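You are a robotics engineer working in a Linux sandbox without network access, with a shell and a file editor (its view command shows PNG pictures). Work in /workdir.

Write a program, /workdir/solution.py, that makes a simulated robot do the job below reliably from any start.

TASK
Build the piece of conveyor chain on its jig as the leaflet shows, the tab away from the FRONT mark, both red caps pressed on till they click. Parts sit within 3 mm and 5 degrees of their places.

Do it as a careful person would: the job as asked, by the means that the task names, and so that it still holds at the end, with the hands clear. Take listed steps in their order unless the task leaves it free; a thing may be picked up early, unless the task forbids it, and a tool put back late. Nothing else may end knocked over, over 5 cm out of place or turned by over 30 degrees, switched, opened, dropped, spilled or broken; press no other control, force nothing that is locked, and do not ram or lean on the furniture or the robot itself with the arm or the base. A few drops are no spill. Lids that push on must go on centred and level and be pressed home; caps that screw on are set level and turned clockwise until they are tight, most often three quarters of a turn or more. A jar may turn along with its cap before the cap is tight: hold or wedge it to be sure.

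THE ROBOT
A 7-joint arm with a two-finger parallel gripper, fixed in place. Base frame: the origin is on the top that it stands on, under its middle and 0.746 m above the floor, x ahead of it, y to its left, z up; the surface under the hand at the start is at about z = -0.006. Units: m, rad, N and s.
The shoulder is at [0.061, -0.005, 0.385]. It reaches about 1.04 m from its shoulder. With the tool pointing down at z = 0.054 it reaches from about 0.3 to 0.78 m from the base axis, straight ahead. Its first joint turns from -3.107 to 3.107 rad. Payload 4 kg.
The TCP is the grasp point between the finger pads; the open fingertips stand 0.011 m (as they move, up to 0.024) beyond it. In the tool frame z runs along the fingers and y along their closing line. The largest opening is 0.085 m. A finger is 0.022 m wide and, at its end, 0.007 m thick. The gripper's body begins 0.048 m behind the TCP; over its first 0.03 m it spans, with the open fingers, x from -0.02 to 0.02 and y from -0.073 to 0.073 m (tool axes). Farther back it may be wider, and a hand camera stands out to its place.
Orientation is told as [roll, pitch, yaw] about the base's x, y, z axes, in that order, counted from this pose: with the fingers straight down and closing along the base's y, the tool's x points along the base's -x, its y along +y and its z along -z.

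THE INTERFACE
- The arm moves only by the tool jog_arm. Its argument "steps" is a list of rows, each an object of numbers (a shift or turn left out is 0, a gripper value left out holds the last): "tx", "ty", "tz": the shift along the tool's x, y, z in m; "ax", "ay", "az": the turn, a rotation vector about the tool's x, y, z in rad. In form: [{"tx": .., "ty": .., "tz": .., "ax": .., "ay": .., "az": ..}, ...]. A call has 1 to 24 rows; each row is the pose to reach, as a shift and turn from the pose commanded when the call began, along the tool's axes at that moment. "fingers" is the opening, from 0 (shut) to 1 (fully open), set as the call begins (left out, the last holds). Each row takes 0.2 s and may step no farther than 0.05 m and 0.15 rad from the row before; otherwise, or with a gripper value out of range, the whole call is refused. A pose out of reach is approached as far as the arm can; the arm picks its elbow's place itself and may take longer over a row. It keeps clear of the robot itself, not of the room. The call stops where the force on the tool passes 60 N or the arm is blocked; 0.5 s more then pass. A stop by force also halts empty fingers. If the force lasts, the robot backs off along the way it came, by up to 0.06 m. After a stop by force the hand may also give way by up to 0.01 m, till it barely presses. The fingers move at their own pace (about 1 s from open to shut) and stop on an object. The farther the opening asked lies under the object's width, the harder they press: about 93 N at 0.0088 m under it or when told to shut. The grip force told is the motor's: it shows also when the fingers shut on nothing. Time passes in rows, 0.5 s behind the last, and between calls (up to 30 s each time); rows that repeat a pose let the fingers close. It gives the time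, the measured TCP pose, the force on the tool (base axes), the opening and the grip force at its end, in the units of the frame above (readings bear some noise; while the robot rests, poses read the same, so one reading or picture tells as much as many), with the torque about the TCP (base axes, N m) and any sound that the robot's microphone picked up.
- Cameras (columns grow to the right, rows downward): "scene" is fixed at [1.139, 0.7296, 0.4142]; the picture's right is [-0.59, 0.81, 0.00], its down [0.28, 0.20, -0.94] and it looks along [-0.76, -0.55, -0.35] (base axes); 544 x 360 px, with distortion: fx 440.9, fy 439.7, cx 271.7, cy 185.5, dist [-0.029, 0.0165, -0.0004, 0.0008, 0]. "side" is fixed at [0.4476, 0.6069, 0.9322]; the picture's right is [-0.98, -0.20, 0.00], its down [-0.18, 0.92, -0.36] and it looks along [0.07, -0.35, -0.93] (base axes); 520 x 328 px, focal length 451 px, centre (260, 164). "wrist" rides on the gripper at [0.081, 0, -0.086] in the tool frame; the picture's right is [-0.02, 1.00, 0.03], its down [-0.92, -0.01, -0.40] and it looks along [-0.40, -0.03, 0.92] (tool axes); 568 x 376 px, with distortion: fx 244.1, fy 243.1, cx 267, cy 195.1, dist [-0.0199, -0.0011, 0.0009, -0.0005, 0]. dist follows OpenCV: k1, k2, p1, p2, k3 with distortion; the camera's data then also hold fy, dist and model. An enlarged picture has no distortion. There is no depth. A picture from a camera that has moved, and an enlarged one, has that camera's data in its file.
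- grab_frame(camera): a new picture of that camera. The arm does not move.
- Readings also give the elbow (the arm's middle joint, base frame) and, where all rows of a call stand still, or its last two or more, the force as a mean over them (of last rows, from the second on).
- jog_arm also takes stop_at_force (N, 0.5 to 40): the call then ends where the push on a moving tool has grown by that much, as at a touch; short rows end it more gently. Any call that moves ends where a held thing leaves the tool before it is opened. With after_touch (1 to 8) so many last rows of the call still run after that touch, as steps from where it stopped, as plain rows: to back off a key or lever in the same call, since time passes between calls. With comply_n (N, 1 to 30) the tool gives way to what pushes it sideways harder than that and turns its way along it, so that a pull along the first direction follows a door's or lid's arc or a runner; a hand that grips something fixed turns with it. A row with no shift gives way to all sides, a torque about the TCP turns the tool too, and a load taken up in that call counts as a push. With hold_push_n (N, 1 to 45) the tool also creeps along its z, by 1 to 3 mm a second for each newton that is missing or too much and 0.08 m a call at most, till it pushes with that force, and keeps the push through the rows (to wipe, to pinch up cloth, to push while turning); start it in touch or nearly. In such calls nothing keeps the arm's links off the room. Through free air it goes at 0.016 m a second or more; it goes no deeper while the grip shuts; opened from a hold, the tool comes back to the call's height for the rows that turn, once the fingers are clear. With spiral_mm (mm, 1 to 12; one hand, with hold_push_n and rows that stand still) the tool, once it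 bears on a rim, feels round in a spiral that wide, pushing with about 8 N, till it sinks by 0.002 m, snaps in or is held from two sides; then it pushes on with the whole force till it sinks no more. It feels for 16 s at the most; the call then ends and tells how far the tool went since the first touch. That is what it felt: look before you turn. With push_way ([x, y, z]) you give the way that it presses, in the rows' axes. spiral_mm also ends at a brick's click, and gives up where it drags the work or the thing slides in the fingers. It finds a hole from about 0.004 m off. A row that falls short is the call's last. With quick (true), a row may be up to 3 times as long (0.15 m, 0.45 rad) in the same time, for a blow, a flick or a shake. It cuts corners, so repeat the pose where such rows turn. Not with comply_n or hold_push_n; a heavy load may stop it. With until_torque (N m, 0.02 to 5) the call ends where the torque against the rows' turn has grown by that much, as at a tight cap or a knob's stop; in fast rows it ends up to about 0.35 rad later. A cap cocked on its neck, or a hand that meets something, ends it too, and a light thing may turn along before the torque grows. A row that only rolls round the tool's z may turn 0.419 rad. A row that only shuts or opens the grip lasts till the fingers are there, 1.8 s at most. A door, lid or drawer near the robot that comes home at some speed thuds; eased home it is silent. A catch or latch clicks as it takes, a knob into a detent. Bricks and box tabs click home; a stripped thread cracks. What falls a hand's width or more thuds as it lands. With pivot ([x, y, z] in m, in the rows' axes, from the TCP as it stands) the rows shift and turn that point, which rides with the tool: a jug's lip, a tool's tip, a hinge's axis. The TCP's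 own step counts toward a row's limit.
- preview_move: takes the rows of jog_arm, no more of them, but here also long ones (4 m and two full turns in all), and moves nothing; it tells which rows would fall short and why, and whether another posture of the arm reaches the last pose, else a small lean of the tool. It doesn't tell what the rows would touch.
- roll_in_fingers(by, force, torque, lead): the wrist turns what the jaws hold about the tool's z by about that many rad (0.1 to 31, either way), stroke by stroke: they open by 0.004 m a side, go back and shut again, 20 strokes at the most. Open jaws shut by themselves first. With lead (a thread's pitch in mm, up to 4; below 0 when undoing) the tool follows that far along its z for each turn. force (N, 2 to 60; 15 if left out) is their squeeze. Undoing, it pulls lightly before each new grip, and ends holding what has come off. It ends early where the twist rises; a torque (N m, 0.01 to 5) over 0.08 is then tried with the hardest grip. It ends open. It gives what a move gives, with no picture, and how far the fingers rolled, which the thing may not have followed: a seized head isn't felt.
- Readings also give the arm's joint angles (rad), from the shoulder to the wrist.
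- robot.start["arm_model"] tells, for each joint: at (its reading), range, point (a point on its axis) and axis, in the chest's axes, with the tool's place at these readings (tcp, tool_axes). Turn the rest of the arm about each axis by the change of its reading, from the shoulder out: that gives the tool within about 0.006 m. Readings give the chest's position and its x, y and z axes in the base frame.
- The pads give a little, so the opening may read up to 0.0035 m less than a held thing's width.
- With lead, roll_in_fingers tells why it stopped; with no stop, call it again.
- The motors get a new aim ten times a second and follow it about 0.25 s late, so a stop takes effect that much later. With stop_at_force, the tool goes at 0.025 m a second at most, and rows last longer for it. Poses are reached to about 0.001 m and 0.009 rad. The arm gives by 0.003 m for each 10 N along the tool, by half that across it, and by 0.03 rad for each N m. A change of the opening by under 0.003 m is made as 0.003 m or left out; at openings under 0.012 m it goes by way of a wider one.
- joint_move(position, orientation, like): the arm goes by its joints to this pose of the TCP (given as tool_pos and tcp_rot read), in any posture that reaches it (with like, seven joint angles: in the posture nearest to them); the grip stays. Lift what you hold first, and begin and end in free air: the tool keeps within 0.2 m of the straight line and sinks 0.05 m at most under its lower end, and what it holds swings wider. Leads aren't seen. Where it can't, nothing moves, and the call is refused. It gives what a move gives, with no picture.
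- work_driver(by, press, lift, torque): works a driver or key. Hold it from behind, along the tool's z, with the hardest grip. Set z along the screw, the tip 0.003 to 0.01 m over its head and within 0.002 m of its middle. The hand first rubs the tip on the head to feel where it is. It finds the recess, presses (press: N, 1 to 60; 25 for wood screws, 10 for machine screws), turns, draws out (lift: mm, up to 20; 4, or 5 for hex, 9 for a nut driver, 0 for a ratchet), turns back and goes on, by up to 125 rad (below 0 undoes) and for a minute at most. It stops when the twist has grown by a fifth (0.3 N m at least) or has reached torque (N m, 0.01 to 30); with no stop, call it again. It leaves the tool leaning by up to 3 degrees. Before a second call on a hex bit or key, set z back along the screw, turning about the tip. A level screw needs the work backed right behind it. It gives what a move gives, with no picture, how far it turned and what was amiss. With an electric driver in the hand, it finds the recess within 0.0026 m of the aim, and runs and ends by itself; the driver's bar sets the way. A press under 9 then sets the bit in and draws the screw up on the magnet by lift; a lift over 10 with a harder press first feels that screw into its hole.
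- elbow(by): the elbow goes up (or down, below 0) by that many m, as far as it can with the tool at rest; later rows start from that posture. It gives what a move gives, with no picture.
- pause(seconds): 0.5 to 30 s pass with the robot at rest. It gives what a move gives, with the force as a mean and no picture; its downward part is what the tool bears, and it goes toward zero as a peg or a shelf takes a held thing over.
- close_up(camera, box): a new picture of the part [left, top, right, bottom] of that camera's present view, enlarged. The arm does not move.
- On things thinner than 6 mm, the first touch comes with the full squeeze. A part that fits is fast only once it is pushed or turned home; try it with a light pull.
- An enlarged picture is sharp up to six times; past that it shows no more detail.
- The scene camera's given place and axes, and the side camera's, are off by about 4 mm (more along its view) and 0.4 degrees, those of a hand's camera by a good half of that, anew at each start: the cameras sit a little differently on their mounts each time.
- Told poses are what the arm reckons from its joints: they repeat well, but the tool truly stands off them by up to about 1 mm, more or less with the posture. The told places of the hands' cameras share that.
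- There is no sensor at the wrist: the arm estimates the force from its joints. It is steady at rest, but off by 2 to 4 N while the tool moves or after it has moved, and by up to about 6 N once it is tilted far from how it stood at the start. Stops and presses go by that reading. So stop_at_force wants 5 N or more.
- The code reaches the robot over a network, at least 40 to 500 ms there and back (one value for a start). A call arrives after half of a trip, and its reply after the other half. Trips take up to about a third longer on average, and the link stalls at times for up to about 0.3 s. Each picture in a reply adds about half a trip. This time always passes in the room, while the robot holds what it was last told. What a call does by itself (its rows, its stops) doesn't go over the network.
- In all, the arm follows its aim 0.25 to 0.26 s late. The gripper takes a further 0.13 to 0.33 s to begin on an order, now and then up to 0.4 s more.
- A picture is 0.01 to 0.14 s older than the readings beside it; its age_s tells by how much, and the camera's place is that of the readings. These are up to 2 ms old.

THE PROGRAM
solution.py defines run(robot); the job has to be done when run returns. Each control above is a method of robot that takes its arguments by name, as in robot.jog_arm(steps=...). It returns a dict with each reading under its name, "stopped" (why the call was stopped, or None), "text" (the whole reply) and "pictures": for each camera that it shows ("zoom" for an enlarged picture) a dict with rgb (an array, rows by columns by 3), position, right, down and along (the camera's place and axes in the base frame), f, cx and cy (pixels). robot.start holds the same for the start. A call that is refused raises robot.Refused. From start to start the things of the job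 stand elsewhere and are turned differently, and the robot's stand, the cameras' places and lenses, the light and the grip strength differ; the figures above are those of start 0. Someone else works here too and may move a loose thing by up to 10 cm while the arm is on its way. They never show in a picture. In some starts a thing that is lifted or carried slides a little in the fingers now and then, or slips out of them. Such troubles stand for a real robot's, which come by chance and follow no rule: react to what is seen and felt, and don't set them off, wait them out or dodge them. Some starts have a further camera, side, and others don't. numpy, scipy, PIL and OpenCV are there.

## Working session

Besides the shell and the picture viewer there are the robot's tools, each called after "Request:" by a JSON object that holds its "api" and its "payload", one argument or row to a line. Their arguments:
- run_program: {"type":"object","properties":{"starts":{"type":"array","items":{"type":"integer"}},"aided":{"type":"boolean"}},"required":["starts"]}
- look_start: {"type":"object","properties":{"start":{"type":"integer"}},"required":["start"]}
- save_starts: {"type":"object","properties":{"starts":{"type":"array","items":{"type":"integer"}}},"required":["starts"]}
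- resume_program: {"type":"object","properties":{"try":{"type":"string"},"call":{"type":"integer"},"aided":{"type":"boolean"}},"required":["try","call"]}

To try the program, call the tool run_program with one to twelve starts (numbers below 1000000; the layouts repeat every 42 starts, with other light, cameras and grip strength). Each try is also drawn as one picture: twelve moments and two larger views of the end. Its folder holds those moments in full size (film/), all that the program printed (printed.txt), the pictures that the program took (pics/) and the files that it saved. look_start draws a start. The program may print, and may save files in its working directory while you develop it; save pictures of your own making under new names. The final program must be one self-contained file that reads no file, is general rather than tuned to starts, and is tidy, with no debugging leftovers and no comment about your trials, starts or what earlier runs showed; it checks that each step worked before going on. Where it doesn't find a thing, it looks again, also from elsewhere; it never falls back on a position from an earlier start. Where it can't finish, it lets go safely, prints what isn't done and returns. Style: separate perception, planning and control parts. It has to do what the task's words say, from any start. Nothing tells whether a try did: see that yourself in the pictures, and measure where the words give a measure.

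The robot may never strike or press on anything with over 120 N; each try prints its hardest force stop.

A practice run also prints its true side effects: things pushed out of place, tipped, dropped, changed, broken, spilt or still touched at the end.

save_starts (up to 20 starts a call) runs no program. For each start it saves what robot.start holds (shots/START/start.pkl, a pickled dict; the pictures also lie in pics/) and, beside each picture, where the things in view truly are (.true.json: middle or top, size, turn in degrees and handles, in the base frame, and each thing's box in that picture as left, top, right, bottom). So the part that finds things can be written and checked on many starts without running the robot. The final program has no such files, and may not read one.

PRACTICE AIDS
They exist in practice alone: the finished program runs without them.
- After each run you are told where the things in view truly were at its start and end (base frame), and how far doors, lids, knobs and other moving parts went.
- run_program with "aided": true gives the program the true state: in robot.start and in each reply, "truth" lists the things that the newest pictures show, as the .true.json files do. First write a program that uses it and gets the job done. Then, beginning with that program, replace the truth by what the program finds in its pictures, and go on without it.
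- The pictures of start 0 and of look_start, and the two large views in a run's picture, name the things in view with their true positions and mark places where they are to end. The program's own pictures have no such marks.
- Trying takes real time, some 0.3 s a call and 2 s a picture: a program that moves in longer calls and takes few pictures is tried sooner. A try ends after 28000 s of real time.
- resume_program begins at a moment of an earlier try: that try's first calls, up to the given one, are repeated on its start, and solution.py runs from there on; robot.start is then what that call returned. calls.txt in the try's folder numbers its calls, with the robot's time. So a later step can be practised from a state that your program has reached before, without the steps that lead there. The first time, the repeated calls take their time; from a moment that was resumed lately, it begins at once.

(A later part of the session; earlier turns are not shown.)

```bash
cd /workdir; ls; wc -l src/*.py; cat src/80_build.py
```

```text
build.sh
dev
pics
runs
shots
solution.py
src
start0
  247 src/10_geom.py
   76 src/20_shapes.py
   68 src/25_kinds.py
  235 src/30_view.py
   51 src/35_calib.py
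  218 src/40_parts.py
  120 src/45_scene.py
   67 src/50_reach.py
  187 src/60_plan.py
  162 src/70_arm.py
  360 src/80_build.py
 1791 total


# =============================================================================
# Control: the job
# =============================================================================


def seek_jig(arm):
    """Looks down from above, first where the fixed camera shows small things, then all round."""
    hint = guess_work_centre(View(arm.robot.start["pictures"]["scene"]))
    azimuth = arm.reach.azimuth(arm.pose[:3, 3] if hint is None else hint)
    arm.move(shifted(arm.pose, z=max(0.42 - arm.pose[2, 3], 0)))
    side = np.pi + np.copysign(np.pi / 2, arm.reading["joint angles"][6])
    for distance, sweep in product((0.62, 0.52), (0, 0.4, -0.4, 0.9, -0.9, 1.5, -1.5)):
        centre = turn(z=azimuth + sweep) @ (0.55, 0, 0)
        arm.move(viewpoints(arm.reach, arm.mount, centre, distance, [azimuth + sweep + side], 9 * DEG)[0])
        if (jig := find_jig(arm.look(), centre)) is not None:
            yield jig


def measure_jig(arm, jig):
    """Measures camera and jig from four sides, and their height by a touch. Gives the scene, or None."""
    uprights = sorted((make_pose(jig.position, tool_axes(yaw_of(jig.pose) + k * np.pi / 2)) for k in range(4)),
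                      key=arm.reach.twist, reverse=bool(arm.reach.twist(arm.pose) > 0))
    arm.move(shifted(uprights[0], z=0.4))
    views = []
    for tool in uprights:
        distance, slant = (0.27, 15 * DEG) if abs(tool[:3, 0] @ jig.pose[:3, 0]) > 0.7 else (0.19, 22 * DEG)
        arm.move(viewpoints(arm.reach, arm.mount, jig.position, distance, [yaw_and_lean(tool)[0]], slant)[0])
        views.append(arm.look(jig.corners, 0.012))
    mount, jig, support = calibrate(views, arm.mount, jig)
    block = jig.to_world((0, 0, JIG.solids[1].z1))
    above = make_pose(block + (0, 0, 0.075), uprights[2][:3, :3])
    if support > 0.45:
        arm.move(above, fingers=0.0)
        arm.move(shifted(above, z=-0.035))
        if not arm.move(shifted(above, z=-0.07), 0.002, stop_at_force=6):
            arm.settle()
            error = arm.pose[2, 3] - fingertip_depth(0) - block[2]
            if abs(error) < 0.01:
                arm.move(above)
                arm.mount = shifted(mount, z=-error)
                return Scene(jig.at(shifted(jig.pose, z=error)), Palette(views, jig))
    arm.move(shifted(arm.aim, z=0.42 - arm.aim[2, 3]), fingers=1.0)
    return None


@dataclass
class Hold:
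    """The part in the fingers: `body` is in the tool frame."""
    kind: Kind
    body: Body
    width: float


class Builder:
    """Fetches the parts one by one and sets them on the jig."""

    def __init__(self, arm, scene):
        self.arm, self.scene = arm, scene
        self.hold = None
        self.shunned = []

    # ----- getting about -----

    def travel(self, goal):
        load = [Body(hand_envelope(round(self.arm.opening, 3), 0.0), np.eye(4))]
        load += [self.hold.body] if self.hold else []
        route = plan_route(Room(self.scene), self.arm.path, self.arm.aim, goal, load)
        return all(self.arm.move(pose) for pose in route)

    def require(self, arrived):
        if self.hold and not self.arm.grips(self.hold.width):
            raise Trouble(f"the {self.hold.kind.name} slipped out of the fingers")
        if not arrived:
            raise Trouble("the arm did not get where it was sent")

    def look_from_above(self, point, distance, yaws):
        tool = plan_view_pose(Room(self.scene), self.arm.reach, self.arm.mount, point, distance, yaws)
        if tool is not None:
            self.travel(tool)
            self.arm.set_opening(FULL_OPENING)
            self.arm.raise_elbow()
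        return tool is not None

    # ----- finding -----

    def survey(self, fallen=None, distance=0.44, ys=(0.0,)):
        """Looks over the whole work area, strip by strip."""
        jig, sights = self.scene.jig, []
        yaws = sorted((yaw_of(jig.pose), yaw_of(jig.pose) + np.pi),
                      key=lambda yaw: abs(self.arm.reach.twist(make_pose(jig.position, tool_axes(yaw)))))
        for y, x in product(ys, (-0.33, -0.11, 0.11, 0.33)):
            centre = transform(jig.pose, (x, y, 0))
            if self.look_from_above(centre, distance, yaws[:1]) or self.look_from_above(centre, distance, yaws[1:]):
                strip = transform(jig.pose, grid((x - 0.15, x + 0.15), (y - 0.25, y + 0.25), [0]))
                sights.append((self.arm.look(strip), centre))
        if self.scene.leaflet is None:
            self.scene.leaflet = find_leaflet([view for view, _ in sights], self.scene.palette, jig)
        for view, centre in sights:
            self.scene.update(view, centre, 0.2, 0.3, fallen)

    def look_about(self, point, half, fallen=None, spin=0.0):
        """Looks at the patch round a point, with the hand turned by about the spin from how it stands."""
        point = np.array([*point[:2], self.scene.floor])
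        yaw = yaw_and_lean(self.arm.aim)[0] + spin
        self.look_from_above(point, 2 * half, yaw + np.array([0, 1, -1, 2, -2, 3, -3, 4]) * np.pi / 4)
        view = self.arm.look(point + half * np.array([(1, 0, 0), (-1, 0, 0), (0, 1, 0), (0, -1, 0)]))
        self.scene.update(view, point, half, half, fallen)
        return view

    def search(self, kind, lost_at):
        """Looks ever more widely till all loose parts of the kind are known, however they lie."""
        if lost_at is not None:
            self.look_about(lost_at, 0.15, kind)
        if lost_at is not None and self.scene.lacks(kind):
            self.look_about(lost_at, 0.2, kind, np.pi / 2)
        if self.scene.lacks(kind):
            self.survey(kind)
        if self.scene.lacks(kind):
            self.survey(kind, 0.34, (-0.13, 0.1))

    def find(self, kind, lost_at=None):
        """A loose part of the kind, freshly seen, with the picture that shows it."""
        if lost_at is not None or self.scene.lacks(kind):
            self.search(kind, lost_at)
        place = self.scene.jig.position if lost_at is None else lost_at
        for _ in range(4):
            part = self.scene.nearest(kind, place)
            if part is None:
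                break
            place = part.body.position
            view = self.look_about(place, 0.12)
            part = self.scene.nearest(kind, place)
            if part is not None and norm(part.body.position - place) < 0.04:
                return part, view
            if self.scene.lacks(kind):
                self.search(kind, place)
        raise Missing(f"no loose {kind.name} is to be seen")

    # ----- picking -----

    def line_up(self, part, seat, view):
        """Brings the open hand before the part, till a close look bears the plan out."""
        arm, scene = self.arm, self.scene
        for _ in range(4):
            grasp = (plan_grasp(scene, arm.reach, part, scene.seated(seat), arm.aim, self.shunned)
                     or plan_grasp(scene, arm.reach, part, None, arm.aim, self.shunned, SKEWS))
            if grasp is None:
                raise Trouble(f"the fingers can't get at the {part.kind.name}")
            self.shunned.append(grasp.tool)
            arm.set_opening(grasp.opening)
            self.require(self.travel(grasp.tool @ make_pose((0, 0, -APPROACH))))
            seen = scene.refit_part(arm.look(part.body.corners, 0.008), part, [view])
            if seen.merit < GOOD_MERIT - ASKEW_PENALTY:
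                raise Trouble(f"the {part.kind.name} is no longer where it was seen")
            motion = seen.body.pose @ inv(part.body.pose)
            change = norm(seen.body.corners - part.body.corners, axis=1).max()
            part.body, part.flat = seen.body, seen.flat
            if change < 0.003:
                return replace(grasp, tool=motion @ grasp.tool)
            self.shunned.pop()
        raise Trouble(f"the {part.kind.name} looks different each time")

    def pick(self, part, grasp):
        arm = self.arm
        self.require(arm.move(grasp.tool @ make_pose((0, 0, 0.003 - APPROACH))))
        if arm.push(grasp.tool, 8) > 0.002:
            raise Trouble(f"the fingers met something beside the {part.kind.name}")
        arm.close_on(grasp.width)
        if not arm.grips(grasp.width) or arm.opening > grasp.width + 0.002 and grasp.square:
            raise Trouble(f"the fingers did not close on the {part.kind.name}")
        self.scene.loose.remove(part)
        self.hold = Hold(part.kind, part.body.at(grasp.held), grasp.width)
        self.require(arm.move(shifted(arm.aim, z=0.025), 0.01))
        self.check_hold()

    def check_hold(self):
        """Measures how the part sits in the fingers."""
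        hold = self.hold
        view = self.arm.look(hold.body.at(self.arm.pose @ hold.body.pose).corners, 0.008)
        guess = hold.body.at(view.hand.pose @ hold.body.pose)
        seen = self.scene.fit_held(view, hold.kind, guess, slack=False)
        if seen.merit < 0.7 or norm(seen.body.corners - guess.corners, axis=1).max() > 0.0015:
            seen = max(seen, self.scene.fit_held(view, hold.kind, guess, slack=True), key=lambda part: part.merit)
        if seen.merit < 0.35:
            raise Trouble(f"the {hold.kind.name} can't be made out in the fingers")
        hold.body = seen.body.at(inv(view.hand.pose) @ seen.body.pose)

    def let_go(self, opening):
        """Opens the fingers and draws them back."""
        self.hold = None
        self.arm.set_opening(opening)
        self.arm.move(self.arm.aim @ make_pose((0, 0, -0.05)), 0.015)

    def lay_down(self):
        """Sets the held part on a free patch of the bench, to be taken up anew."""
        arm, hold = self.arm, self.hold
        tool = plan_laying_down(self.scene, arm.reach, hold.kind, hold.body, hold.width, arm.aim)
        if tool is None:
            raise Trouble(f"there is no room to put the {hold.kind.name} down")
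        self.require(self.travel(shifted(tool, z=0.02)))
        arm.push(shifted(tool, z=-0.002), 6)
        self.scene.loose.append(Part(hold.kind, hold.body.at(tool @ hold.body.pose), GOOD_MERIT))
        self.let_go(opening_for(max(hold.width, arm.opening), 2 * MM))

    # ----- placing -----

    def hover(self, seat):
        """Holds the part over its seat. Gives the tool's pose for the seated part and the opening, or None."""
        arm, scene, hold = self.arm, self.scene, self.hold
        target = scene.seated(seat)
        height = max(body.corners[:, 2].max() for body in scene.assembly()) + 0.012 - target.corners[:, 2].min()
        for _ in range(4):
            target = scene.seated(seat)
            release = plan_release(Room(scene), arm.reach, hold.kind, target, hold.body.pose, hold.width, arm.aim)
            if release is None:
                return None
            pose, opening = release
            planned = pose @ inv(hold.body.pose)
            self.require(self.travel(shifted(planned, z=height)))
            nearby = scene.jig.to_world(grid(np.clip((seat.x - 90, seat.x + 90), -125, 125), (-40, 40), [12]))
            scene.refit_jig(arm.look(nearby, 0.004), [hold.body.at(arm.pose @ hold.body.pose)])
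            self.check_hold()
            tool = scene.seated(seat).pose @ inv(target.pose) @ pose @ inv(hold.body.pose)
            if norm(tool[:3, 3] - planned[:3, 3]) < 0.003 and angle_between(tool, planned) < 3 * DEG:
                self.require(arm.move(shifted(tool, z=height - 0.006)))
                return tool, opening
        return None

    def insert(self, seat, tool):
        """Feels the part onto its pins and slides it down to its seat."""
        arm = self.arm
        entry = (seat.entry - seat.z) * MM * self.scene.jig.scale
        middle = make_pose(self.scene.seated(seat).position)

        def height():
            return arm.pose[2, 3] - tool[2, 3]

        for twist in (0, 0.8 * DEG, -0.8 * DEG):
            aimed = middle @ level_pose((0, 0, 0), twist) @ inv(middle) @ tool
            arm.push(shifted(aimed, z=entry + 0.002), 10)
            arm.move(shifted(arm.aim, z=-0.006), 0.002)
            if height() > entry - 0.0022:
                arm.feel_round(10)
            self.require(True)
            if height() < entry - 0.0022:
                break
            arm.move(shifted(arm.pose, z=0.002))
        else:
            raise Trouble(f"the {seat.kind.name} does not go on")
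        slack = 0.004 if seat.kind is CAPS else 0.0015
        arm.push(shifted(arm.aim, z=tool[2, 3] - 0.0015 - arm.aim[2, 3]), 15)
        if height() > slack:
            arm.feel_round(20)
        if height() > slack:
            raise Trouble(f"the {seat.kind.name} jams on its way down")

    def press_cap(self, seat):
        """Presses on the cap with the shut fingers. Tells whether it clicked."""
        arm, cap = self.arm, self.scene.seated(seat)
        top = (*cap.position[:2], cap.corners[:, 2].max() + fingertip_depth(0))
        tool = min((make_pose(top, tool_axes(yaw_of(cap.pose) + k * np.pi / 2)) for k in range(4)),
                   key=lambda tool: arm.reach.strain(tool) + 0.1 * angle_between(tool, arm.aim))
        self.require(self.travel(shifted(tool, z=0.025)))
        arm.set_opening(0)
        arm.push(tool, 8)
        clicked = arm.press_till_click()
        arm.move(shifted(tool, z=0.04), 0.015)
        return clicked

    def place(self, seat):
        """Sets the held part on its seat. Tells whether the hand fitted there, holding it as it did."""
        found = self.hover(seat)
        if found is None:
            return False
        tool, opening = found
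        self.arm.clicked = False
        self.insert(seat, tool)
        if seat.kind is CAPS:
            self.arm.press_till_click()
        self.arm.ease_off()
        self.scene.built.append(seat)
        self.let_go(opening)
        return True

    def inspect(self, seat):
        """The part on its seat as it shows. Looks from elsewhere too if it doesn't seem to sit well."""
        arm, scene, fits = self.arm, self.scene, []
        for spin in (0, np.pi / 2, np.pi / 2):
            if spin:
                yaw = yaw_and_lean(arm.aim)[0]
                self.look_from_above(scene.seated(seat).position, 0.19, [yaw + spin, yaw - 2 * spin])
                scene.refit_jig(arm.look(scene.jig.corners))
            fits.append(scene.fit_seated(arm.look(scene.seated(seat).corners, 0.012 + 0.012 * spin), seat))
            if scene.sits_well(fits[-1], seat):
                return fits[-1]
        return max(fits, key=lambda part: part.merit)

    def confirm(self, seat):
        """Makes sure that the part just let go sits home. One that doesn't counts as loose again."""
        clicked = seat.kind is not CAPS or self.arm.clicked or self.press_cap(seat)
        part = self.inspect(seat)
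        if not (clicked and self.scene.sits_well(part, seat)):
            self.scene.built.remove(seat)
            self.scene.loose += [part] if part.merit > GOOD_MERIT else []
            raise Trouble(f"the {seat.kind.name} " + ("does not sit right" if clicked else "did not click"))

    # ----- the steps -----

    def recover(self):
        """Gets the hand free and empty after a mishap. Gives where the part in work was last."""
        arm = self.arm
        place = arm.pose[:3, 3]
        if self.hold and arm.grips(self.hold.width):
            arm.move(shifted(arm.pose, z=0.03), 0.01)
            try:
                self.lay_down()
                return arm.pose[:3, 3]
            except Trouble:
                place = arm.pose[:3, 3]
                if arm.grips(self.hold.width):
                    arm.push(shifted(arm.aim, z=self.scene.floor - arm.aim[2, 3]), 6)
        self.let_go(opening_for(arm.opening, 2 * MM))
        return place

    def install(self, seat):
        self.shunned, lost_at = [], None
        reason = f"the {seat.kind.name} can't be brought into a fitting grip"
        for _ in range(8):
            try:
                part, view = self.find(seat.kind, lost_at)
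                grasp = self.line_up(part, seat, view)
                self.pick(part, grasp)
                if grasp.square and self.place(seat):
                    return self.confirm(seat)
                self.lay_down()
                self.shunned, lost_at = [], self.arm.pose[:3, 3]
            except Trouble as trouble:
                reason, lost_at = str(trouble), self.recover()
                print(f"Trying again: {reason}.")
        raise Missing(reason)


def run(robot):
    arm = Arm(robot)
    scene = next(filter(None, (measure_jig(arm, jig) for jig in seek_jig(arm))), None)
    if scene is None:
        print("Nothing is built: the jig was not found.")
        return
    builder = Builder(arm, scene)
    try:
        builder.survey()
        for seat in SEATS:
            builder.install(seat)
        print("The chain is built.")
    except Missing as reason:
        left = ", ".join(seat.kind.name for seat in SEATS if seat not in scene.built)
        print(f"Stopped because {reason}. Not fitted: {left}.")
    arm.move(shifted(arm.aim, z=0.1))
```

```bash
cd /workdir; cat runs/016_start8/printed.txt | head -50; cat runs/016_start8/trace.txt | head -150
```

```text
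Trying again: the roller is no longer where it was seen.
Trying again: the roller is no longer where it was seen.
Trying again: the fingers can't get at the roller.
Trying again: the fingers can't get at the roller.
Trying again: the fingers can't get at the roller.
Trying again: the fingers can't get at the roller.
Trying again: the fingers can't get at the roller.
Trying again: the fingers can't get at the roller.
Trying again: the fingers can't get at the roller.
Trying again: the fingers can't get at the roller.
Stopped because the fingers can't get at the roller. Not fitted: roller, roller, roller, inner plate, inner plate, tab plate, cap, cap.
real 920 s
cal scale 1.010 sup 0.82 slack [[-0.0, 0.1, 0.1], [-0.1, -0.0, 0.0], [0.1, 0.1, -0.1], [-0.0, -0.2, -0.0]]
    jog t=35 {'stop_at_force': 6} lag [-0.1, 0.1, 18.8] F [-1.0, 2.0, 0.0] open 0.0 stopped in row 12: the force on the tool changed by as much as was ask  
  update #0 9s  b0.93 b0.91
  update #1 28s  p0.96 b0.87 b0.86 r0.92 r0.88 r0.65t11 c0.90 c0.89
  update #2 80s  p0.90 b0.87 b0.86 r0.96 r0.94 r0.94 r0.92 r0.65t11 i0.99 i0.90 c0.85 c0.80
  update #3 76s  p0.90 b0.87 b0.86 r0.96 r0.94 r0.94 r0.92 r0.65t11 i0.98 i0.91 t0.87 c0.85 c0.80
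== pin link 0  t=54 real 221
  update #4 24s  p0.94 b0.87 b0.86 r0.96 r0.94 r0.85t2 r0.76t6 r0.65t11 i0.98 i0.91 t0.87 c0.92 c0.90
  pregrasp #5 0.94 [0.3, -0.2, 0.4] [0.0, 0.0, 0.0]
  grasp at [0.438, 0.082, 0.035] lean 0 twist -1.3 w 60.5 open 73 held [0.0, -0.0, 37.9] 
  held #6 False 0.91 [-0.3, -0.0, -0.1] [0.3, -0.1, 0.0]
  opening 60.4
  jig #7 0.80 [-0.2, -0.3, 0.4] [0.0, 0.0, -0.0]
  held #8 False 0.95 [-0.0, -0.0, 0.0] [0.0, -0.0, 0.0]
  in [0.6, 0.2, 0.3]
  seated #9 0.96 [0.5, -0.1, 0.5] [0.0, 0.0, -0.0]
== bush link -50  t=127 real 285
  update #10 2s  b0.89 b0.86 r0.96 r0.94 r0.85t2 r0.76t6 r0.65t11 i0.98 i0.91 t0.87 c0.92 c0.90
  pregrasp #11 0.91 [0.0, 0.0, 0.2] [0.0, 0.0, -0.0]
  grasp at [0.259, 0.239, 0.018] lean 0 twist -1.8 w 66.7 open 80 held [-0.0, -0.0, 25.2] 
  held #12 False 0.96 [0.1, -0.0, 0.0] [0.1, -0.2, -0.1]
  opening 66.4
  jig #13 0.73 [0.3, -0.2, 0.1] [0.0, 0.0, 0.1]
  held #14 False 0.91 [-0.0, -0.0, -0.0] [-0.0, 0.0, 0.0]
  in [0.0, -0.0, 0.4]
  seated #15 0.92 [-0.0, -0.1, 0.5] [0.1, -0.0, -0.1]
== bush link 50  t=169 real 317
  update #16 2s  b0.89 r0.96 r0.94 r0.85t2 r0.76t6 r0.65t11 i0.98 i0.91 t0.87 c0.92 c0.90
  pregrasp #17 0.87 [-0.1, 0.2, 0.4] [0.0, 0.0, -0.1]
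  grasp at [0.26, 0.037, 0.019] lean 31 twist -2.4 w 66.7 open 80 held [-10.1, -0.0, 23.6] 
  held #18 False 0.91 [0.3, -0.1, -0.2] [0.1, -0.2, 0.0]
  opening 66.4
  jig #19 0.88 [-0.2, -0.6, -0.0] [0.0, 0.0, -0.0]
  held #20 False 0.89 [0.1, 0.0, -0.1] [-0.0, -0.0, 0.0]
  in [0.4, -0.1, 0.7]
  seated #21 0.81 [0.5, 0.1, 0.6] [-0.1, 0.1, 0.0]
== roller -75  t=212 real 350
  update #22 13s  r0.96 r0.94 r0.91 r0.76t6 r0.65t11 i0.98 i0.91 t0.87 c0.92 c0.90
  pregrasp #23 0.28 [1.0, 0.0, 12.1] [-7.4, 9.4, 0.0]
  RECOVER <run_path>.Trouble: the roller is no longer where it was seen
  update #24 28s roller r0.96 r0.94 r0.92 r0.80 r0.70t91 r0.65t11 r0.60t81 i0.98 i0.91 t0.87 c0.92 c0.90
  update #25 10s  r0.96 r0.94 r0.92 r0.80 r0.65t11 r0.52t88 i0.98 i0.91 t0.87 c0.92 c0.90
  pregrasp #26 0.31 [-7.8, -3.5, -27.1] [1.6, 0.0, 0.4]
  RECOVER <run_path>.Trouble: the roller is no longer where it was seen
  update #27 25s roller r0.96 r0.95 r0.89 r0.89 r0.65t11 i0.98 i0.91 t0.87 c0.92 c0.90
  update #28 9s  r0.96 r0.95 r0.89 r0.82 r0.65t11 i0.98 i0.91 t0.87 c0.92 c0.90
  pregrasp #29 0.88 [0.1, 0.1, 0.2] [0.0, 0.0, 0.0]
  grasp at [0.351, 0.213, 0.02] lean 0 twist 0.9 w 33.3 open 46 held [-0.0, -0.0, 27.5] 
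  held #30 False 0.94 [-0.8, -0.0, -0.0] [0.0, -0.5, 0.0]
  opening 32.8
  jig #31 0.68 [0.7, 0.0, 0.2] [0.0, 0.0, -0.1]
  held #32 False 0.96 [-0.0, 0.0, 0.1] [0.0, 0.0, 0.0]
  in [0.1, -0.1, -0.2]
  seated #33 0.95 [0.2, 0.3, -0.2] [-0.5, 0.1, -0.0]
== roller -25  t=334 real 512
  update #34 32s  r0.96 r0.95 r0.89 r0.65t11 i0.98 i0.91 t0.87 c0.92 c0.90
  RECOVER <run_path>.Trouble: the fingers can't get at the roller
  update #35 27s roller r0.95 r0.94 r0.89 r0.65t11 r0.61t90 i0.98 i0.91 t0.87 c0.92 c0.91
  update #36 12s  r0.94 r0.91 r0.89 r0.65t11 r0.61t90 i0.98 i0.91 t0.87 c0.92 c0.91
  RECOVER <run_path>.Trouble: the fingers can't get at the roller
  update #37 20s roller r0.95 r0.92 r0.89 r0.68t90 r0.65t11 r0.61t90 i0.98 i0.91 t0.87 c0.91 c0.90
  update #38 38s  r0.97 r0.93 r0.89 r0.68t90 r0.65t11 r0.61t90 i0.98 i0.91 t0.87 c0.91 c0.90
  RECOVER <run_path>.Trouble: the fingers can't get at the roller
  update #39 20s roller r0.95 r0.91 r0.89 r0.68t90 r0.65t11 r0.61t90 i0.98 i0.91 t0.87 c0.94 c0.94
  update #40 11s  r0.96 r0.91 r0.89 r0.68t90 r0.65t11 r0.61t90 i0.98 i0.91 t0.87 c0.94 c0.94
  RECOVER <run_path>.Trouble: the fingers can't get at the roller
  update #41 16s roller r0.95 r0.94 r0.89 r0.68t90 r0.65t11 r0.61t90 i0.98 i0.91 t0.87 c0.93 c0.91
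  update #42 8s  r0.94 r0.93 r0.89 r0.68t90 r0.65t11 r0.61t90 i0.98 i0.91 t0.87 c0.93 c0.91
  RECOVER <run_path>.Trouble: the fingers can't get at the roller
  update #43 29s roller r0.95 r0.91 r0.89 r0.69t80 r0.65t11 r0.61t90 i0.98 i0.91 t0.87 c0.93 c0.90
  update #44 8s  r0.96 r0.92 r0.89 r0.69t80 r0.65t11 r0.61t90 i0.98 i0.91 t0.87 c0.93 c0.90
  RECOVER <run_path>.Trouble: the fingers can't get at the roller
  update #45 12s roller r0.95 r0.91 r0.89 r0.72t77 r0.65t11 r0.61t90 i0.98 i0.91 t0.87 c0.93 c0.93
  update #46 10s  r0.97 r0.93 r0.89 r0.72t77 r0.65t11 r0.61t90 i0.98 i0.91 t0.87 c0.93 c0.93
  RECOVER <run_path>.Trouble: the fingers can't get at the roller
  update #47 10s roller r0.94 r0.91 r0.89 r0.65t11 r0.61t90 r0.54t90 i0.98 i0.91 t0.87 c0.92 c0.91
  update #48 8s  r0.94 r0.92 r0.89 r0.65t11 r0.61t90 r0.54t90 i0.98 i0.91 t0.87 c0.92 c0.91
  RECOVER <run_path>.Trouble: the fingers can't get at the roller
```

```bash
cd /workdir; cat src/40_parts.py src/45_scene.py
```

```text
# =============================================================================
# Perception: finding things
# =============================================================================


class Palette:
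    """Tells colours apart under the present light, against the white of the jig's label."""

    def __init__(self, views, jig):
        label = jig.to_world(grid(np.linspace(-24, 24, 30), np.linspace(-6, 6, 8) + JIG_LABEL.y, [JIG_LABEL.z1]))
        around = jig.to_world(grid(np.linspace(-150, 150, 30), (-110, -90, -70, 70, 90, 110), [0]))
        self.white = np.percentile(self._tones(views, label), 75, axis=0)
        bench = np.median(self._tones(views, around), axis=0) - self.white
        self.bench_warmth = min(bench[0] - bench[1], -0.1)

    @staticmethod
    def _tones(views, points):
        return np.vstack([sample(view.tones, view.project(points)[None])[0][view.sees(points)] for view in views])

    @lru_cache(maxsize=8)
    def masks(self, view):
        tones = view.tones - self.white.astype(np.float32)
        warmth, blueness, light = tones[..., 0] - tones[..., 1], tones[..., 2] - tones[..., 1], tones.mean(2)
        not_green = warmth > self.bench_warmth * 0.45
        grey = not_green & (warmth < 0.12) & (blueness > -0.1)
        return {"red": warmth > 0.33,
                "yellow": not_green & (warmth < 0.33) & (warmth - blueness > 0.2),
                "wood": (warmth > 0.06) & (warmth < 0.5) & (warmth - blueness > 0.15),
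                "black": grey & (light < -0.4),
                "steel": grey & (light > -1.0),
                "paper": grey & (light > -0.4)}


@dataclass(eq=False)
class Part:
    """A part as it was last seen, and how well the picture bore it out.

    If it seemed propped up on something, `flat` is where it would be if it lay squarely after all.
    """
    kind: Kind
    body: Body
    merit: float = 0.0
    flat: Body = None


def colour_agreement(view, masks, body, covers=()):
    """The share of the body's visible faces that have their colour, in the worst of its colours."""
    points, colours = body.shape.skin
    world = body.to_world(points)
    seen = ~body.shape.hides(points, body.to_drawing(view.eye)) & view.sees(world, covers)
    columns, rows = np.round(view.project(world)).astype(int).T
    shares = [masks[colour][rows[which], columns[which]].mean()
              for colour in set(colours) if (which := seen & (colours == colour)).sum() > 3]
    return min(shares, default=0.5)


def resting(shape, scale, roll):
    """The shape lying with that roll on a level top, its middle over the origin."""
    body = Body(shape, make_pose(axes=turn(x=roll * DEG)), scale)
    low, high = body.corners.min(0), body.corners.max(0)
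    return body.at(shifted(body.pose, *-(low + high)[:2] / 2, -low[2]))


def middle_of(body):
    return body.to_world((body.shape.corners.min(0) + body.shape.corners.max(0)) / 2)


def rough_poses(view, masks, kind, model, spots, yaws, covers):
    """Tries the model at all spots and yaws. Gives the best try in each patch, best first."""
    coarse = view.reduced(SEARCH_STEP / view.pixel_size(spots.mean(0)) / 1.5)
    fitting = np.any([masks[colour] for colour in set(kind.shape.skin[1])], axis=0).astype(np.float32)
    patches = np.unique(np.floor(spots[:, :2] / 0.036), axis=0, return_inverse=True)[1].ravel()
    tries = []
    for patch in range(patches.max() + 1):
        here = spots[patches == patch]
        middle, best = here.mean(0), (0.0, None)
        for yaw in yaws:
            body = model.at(level_pose(middle, yaw) @ model.pose)
            skin = body.to_world(kind.shape.skin[0][::3])
            colour = sample(fitting, view.project(skin[:, None] + here - middle)).mean(0)
            likely = colour > 0.45
            if not likely.any():
                continue
            points, tangents = body.shape.visible_edges(body.to_drawing(view.eye))
            thin = slice(None, None, 1 + len(points) // 120)
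            world, tangents = body.to_world(points[thin]), tangents[thin] @ body.pose[:3, :3].T
            seen = view.sees(world, covers)
            if seen.mean() < 0.4:
                continue
            shifts = here[likely] - middle
            contrast = coarse.contrast(coarse.project(world[seen, None] + shifts),
                                       view.edge_normals(world[seen], tangents[seen])[1])
            scores = np.sqrt(np.minimum(norm(contrast, axis=2) / EDGE_STRONG, 1)).mean(0) * (1 + colour[likely]) / 2
            if scores.max() > best[0]:
                best = scores.max(), body.at(shifted(body.pose, *shifts[scores.argmax()]))
        if best[0] > 0.42:
            tries.append(best)
    bodies = [body for _, body in sorted(tries, key=lambda entry: -entry[0])]
    return [body for k, body in enumerate(bodies)
            if all(norm(body.position - better.position) > 0.008 for better in bodies[:k])]


def merit_of(view, masks, body, covers=()):
    """How well the picture bears the body out, from 0 to 1."""
    return edge_support(view, body, covers) * min(1.0, 0.3 + colour_agreement(view, masks, body, covers) * 1.2)


GOOD_MERIT, ASKEW_PENALTY = 0.6, 0.1


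def fit_part(view, masks, guess, covers, earlier=()):
    """The part near the guess: lying squarely or, if that fits much better, propped up on something."""
    yaw = 8 if guess.kind.period or tilt_of(guess.body.pose) > 0.5 else 0
    flat = fit_edges([view], guess.flat or guess.body, freedom(4, 4, 0.6, yaw=yaw), (3, 2, 1, 0.6), covers)
    part = Part(guess.kind, flat, merit_of(view, masks, flat, covers))
    if part.merit > 0.88:
        return part
    start = guess.body if guess.flat else flat
    askew = fit_edges([*earlier, view], start, freedom(6, 6, 10, 12, 12, yaw), (4, 3, 2.5, 2, 1.5), covers)
    askew = fit_edges([view], askew, freedom(2, 2, 2, 4, 4, yaw), (1, 0.6), covers)
    propped = Part(guess.kind, askew, merit_of(view, masks, askew, covers) - ASKEW_PENALTY, flat)
    return max(part, propped, key=lambda fit: fit.merit)


def coloured_spots(view, mask, spots, small_only):
    """The spots with some of the mask's colour about them, leaving out wide areas of it if asked."""
    if not len(spots):
        return spots
    width = int(np.clip(0.048 / view.pixel_size(spots.mean(0)), 4, 120))
    mask = mask.astype(np.uint8)
    if small_only:
        mask -= cv2.morphologyEx(mask, cv2.MORPH_OPEN, np.ones((width, width), np.uint8))
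    density = cv2.blur(mask.astype(np.float32), (width // 2, width // 2))
    columns, rows = np.clip(view.project(spots + (0, 0, 0.008)), 0, view.size - 1).astype(int).T
    return spots[density[rows, columns] > 0.12]


SEARCH_STEP = 0.003


def find_parts(view, masks, kind, scale, spots, covers, rolls):
    """The parts of one kind that rest on any of the spots, with any of the rolls."""
    found = []
    for roll in rolls if len(spots) else ():
        period = kind.period if roll % 180 == 0 else 2 * np.pi
        yaws = np.arange(0, max(period, 0.01), 7.5 * DEG if kind.period else 15 * DEG)
        guesses = rough_poses(view, masks, kind, resting(kind.shape, scale, roll), spots, yaws, covers)
        found += [fit_part(view, masks, Part(kind, guess), covers) for guess in guesses[:10]]
    return [part for part in found if part.merit > GOOD_MERIT and view.sees(part.body.corners, covers).mean() > 0.5]


def distinct(parts):
    """Of the finds that claim the same room, only the best. A bush link also passes for a bare plate."""
    kept = []
    for part in sorted(parts, key=lambda part: -part.merit - 0.15 * (part.kind is BUSH_LINKS)):
        if all(np.mean(other.body.distance(part.body.corners) < 0.003) < 0.2
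               and norm((middle_of(other.body) - middle_of(part.body))[:2]) > 0.014 for other in kept):
            kept.append(part)
    return kept


def largest_blob(mask, closing):
    mask = cv2.morphologyEx(mask.astype(np.uint8), cv2.MORPH_OPEN, np.ones((3, 3), np.uint8))
    mask = cv2.morphologyEx(mask, cv2.MORPH_CLOSE, np.ones((closing, closing), np.uint8))
    labels, _ = ndimage.label(mask)
    sizes = np.bincount(labels.ravel(), minlength=2)[1:]
    return np.argwhere(labels == sizes.argmax() + 1)[:, ::-1].astype(float)


def find_rest(view, masks, height, known=None):
    """The wooden rest of the inner plates. Where the picture shows too little of it, the known one."""
    pixels = largest_blob(masks["wood"], 1)
    if not len(pixels):
        return known
    middle = view.on_plane(pixels, height + REST_BOARD * MM).mean(0)
    if len(pixels) * view.pixel_size(middle) ** 2 < 0.005:
        return known
    steps = np.arange(-0.09, 0.09, 0.006)
    spots = grid(steps, steps, [0.0]) + middle
    board = grid(np.linspace(-47, 47, 9), np.linspace(-90, 90, 17), [0.0]) * MM
    yaws, wood = np.arange(0, np.pi, 5 * DEG), masks["wood"].astype(np.float32)
    shares = np.array([sample(wood, view.project((board @ turn(z=yaw).T)[:, None] + spots)).mean(0) for yaw in yaws])
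    if shares.max() < 0.5:
        return known
    yaw, spot = np.unravel_index(shares.argmax(), shares.shape)
    guess = Body(REST, level_pose(spots[spot] - (0, 0, REST_BOARD * MM), yaws[yaw]))
    rest = fit_edges([view], guess, freedom(10, 10, yaw=8), (8, 6, 4, 3, 2, 1))
    agrees = known is not None and np.median(known.distance(rest.corners[view.sees(rest.corners)])) < 0.003
    return known if agrees and view.sees(rest.corners).mean() < 0.7 else rest


LEAFLET_SLANT = 60 * DEG


def find_leaflet(views, palette, jig):
    """The leaflet as a board that leans away from the jig, from its lower edge. Or None."""
    sheets = []
    for view in views:
        paper = palette.masks(view)["paper"].copy()
        paper[paper] = view.sees(view.on_plane(np.argwhere(paper)[:, ::-1], jig.position[2]), [jig, STAND])
        pixels = largest_blob(paper, 5)
        if len(pixels) * view.pixel_size(jig.position) ** 2 > 0.003:
            sheets.append(view.on_plane(pixels[::3], jig.position[2]) - jig.position)
    if not sheets:
        return None
    paper = np.vstack(sheets)
    yaws = np.arange(0, 2 * np.pi, DEG)
    gaps = [np.percentile(paper @ turn(z=yaw)[:, 1], 0.5) for yaw in yaws]
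    axes, gap = turn(z=yaws[np.argmax(gaps)]), max(gaps)
    foot = paper[paper @ axes[:, 1] < gap + 0.025] @ axes[:, 0]
    if gap < 0.08 or np.ptp(foot) > 0.8:
        return None
    half = np.ptp(foot) / 2 / MM + 5
    origin = jig.position + axes @ ((foot.min() + foot.max()) / 2, gap, 0)
    board = Shape([Prism(-170, 3, a=half, b=175, y=175)])
    return Body(board, make_pose(origin, axes @ turn(x=LEAFLET_SLANT)))



class Scene:
    """What is known of the bench: the jig with what is built on it, and everything loose."""

    def __init__(self, jig, palette):
        self.jig, self.palette = jig, palette
        self.floor = jig.position[2]
        self.rest = self.leaflet = None
        self.loose = []
        self.built = []

    def seated(self, seat):
        """The seat's part as it should sit."""
        return Body(seat.kind.shape, make_pose(self.jig.to_world((seat.x, 0, seat.z)), self.jig.pose[:3, :3]),
                    self.jig.scale)

    def assembly(self, without=None):
        return [self.jig] + [self.seated(seat) for seat in self.built if seat is not without]

    def nearest(self, kind, point):
        return min((part for part in self.loose if part.kind is kind),
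                   key=lambda part: norm(part.body.position - point), default=None)

    def lacks(self, kind):
        """Are fewer loose parts of the kind known than are still to be fitted?"""
        return (sum(part.kind is kind for part in self.loose)
                < sum(seat.kind is kind and seat not in self.built for seat in SEATS))

    def bodies(self, without=None):
        fixtures = [body for body in (STAND, self.rest, self.leaflet) if body is not None]
        return self.assembly(without) + fixtures + [part.body for part in self.loose if part is not without]

    def covers(self, point, without=None):
        """What stands near enough to the point to hide it."""
        return [body for body in self.bodies(without)
                if body is not self.rest and body is not self.leaflet and body.distance(point) < 0.07]

    def spots(self, centre, half_x, half_y):
        """Where parts can rest in a patch that lies square with the jig: on the bench, and on jig or rest."""
        offsets = grid(np.arange(-half_x, half_x, SEARCH_STEP), np.arange(-half_y, half_y, SEARCH_STEP), [0.0])
        points = offsets @ self.jig.pose[:3, :3].T + (*centre[:2], self.floor)
        taken = self.jig.distance(points + (0, 0, 0.003)) < 0
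        raised = [points[taken] + (0, 0, JIG.solids[0].z1 * MM * self.jig.scale)]
        if self.rest is not None:
            on_rest = self.rest.distance(points + (0, 0, 0.003)) < 0
            on_rails = on_rest & (np.abs(self.rest.to_drawing(points)[:, 0]) < 20)
            raised += [points[on_rails] + (0, 0, REST_TOP * MM), points[on_rest & ~on_rails] + (0, 0, REST_BOARD * MM)]
            taken |= on_rest
        return points[~taken], np.vstack(raised)

    def update(self, view, centre, half_x, half_y, fallen=None):
        """Takes in what the picture shows of a patch. Parts of the kind `fallen` may lie any way up."""
        masks, covers = self.palette.masks(view), self.assembly() + [STAND]
        self.rest = find_rest(view, masks, self.floor, self.rest)
        screens = [body for body in (STAND, self.leaflet) if body is not None]
        low, raised = (spots[view.sees(spots, screens)] for spots in self.spots(centre, half_x, half_y))
        found = []
        for part in self.loose:
            if view.sees(part.body.corners, covers).mean() > 0.9:
                part = fit_part(view, masks, part, covers)
            if part.merit > GOOD_MERIT - ASKEW_PENALTY:
                found.append(part)
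        for kind in KINDS:
            grey, mask = kind.colour in ("black", "steel"), masks[kind.colour]
            spots = np.vstack([coloured_spots(view, mask, low, grey),
                               coloured_spots(view, mask, raised, grey and kind is not fallen)])
            rolls = kind.lies if kind is fallen else kind.lies[:1]
            found += find_parts(view, masks, kind, self.jig.scale, spots, covers, rolls)
        self.loose = distinct([part for part in found if self.has_room(part.body)])

    def has_room(self, body):
        """Could a loose part be there, neither sunk in the bench nor in the assembly?"""
        points = np.vstack([body.corners, body.to_world(body.shape.skin[0])])
        inside = np.min([other.distance(points) for other in self.assembly()], axis=0)
        return points[:, 2].min() > self.floor - 0.012 and np.mean(inside < -0.003) < 0.1 and not any(
            norm(middle_of(other) - middle_of(body)) < 0.012 for other in self.assembly() if other.shape is body.shape)

    def refit_part(self, view, part, earlier):
        """Measures a loose part again in a closer picture."""
        covers = self.covers(part.body.position, part)
        shifts, scores = slide_search(view, part.body, 0.006, 0.0015, covers)
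        guess = part.body.at(shifted(part.body.pose, *shifts[(scores - 8 * norm(shifts, axis=1)).argmax()]))
        return fit_part(view, self.palette.masks(view), replace(part, body=guess), covers, earlier)

    def refit_jig(self, view, also_hiding=()):
        """Measures the jig again, so that it shares the arm's error in its present posture."""
        covers = self.assembly()[1:] + list(also_hiding)
        jig = fit_edges([view], self.jig.at(shifted(self.jig.pose, z=self.floor - self.jig.position[2])),
                        freedom(1.5, 1.5, 0.3, yaw=0.2), (2, 1.2, 0.7), covers)
        if edge_support(view, jig, covers) > 0.4:
            self.jig = jig

    def fit_held(self, view, kind, guess, slack):
        """The part between the pads. It can slide along them and swing about their closing line."""
        masks, tool = self.palette.masks(view), view.hand.pose
        pads = tool @ make_pose((0, 0, 0.012))
        fits = []
        for x, z, swing in product(*[(0, -size, size) if slack else (0,) for size in (4 * MM, 4 * MM, 12 * DEG)]):
            start = varied(guess, np.array([x, 0, z, 0, swing, 0, 0]), pads)
            spread = freedom(3, 0.7, 3, 0.5, 8, 3) if slack else freedom(1, 0.7, 0.6, 0.5, 1.5, 2)
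            body = fit_edges([view], start, spread, (3, 2, 1.2, 0.7, 0.4)[0 if slack else 1:], frame=pads)
            fits.append(Part(kind, body, merit_of(view, masks, body)))
        return max(fits, key=lambda part: part.merit)

    def fit_seated(self, view, seat):
        """The part on its seat, or higher up on its pins, as the picture shows it."""
        covers, masks, fits = self.assembly(without=seat), self.palette.masks(view), []
        for height in np.arange(0, 80 - seat.z, 3) * MM:
            guess = self.seated(seat)
            body = fit_edges([view], guess.at(shifted(guess.pose, z=height)),
                             freedom(0.4, 0.4, 2, 3, 3, 1), (2, 1.2, 0.7, 0.4), covers)
            fits.append(Part(seat.kind, body, merit_of(view, masks, body, covers) - ASKEW_PENALTY * (height > 0)))
            if fits[-1].merit > 0.75:
                break
        return max(fits, key=lambda part: part.merit)

    def sits_well(self, part, seat):
        offset = norm(part.body.position - self.seated(seat).position)
        return part.merit > 0.45 and offset < 0.002 and tilt_of(part.body.pose) < 4 * DEG
```

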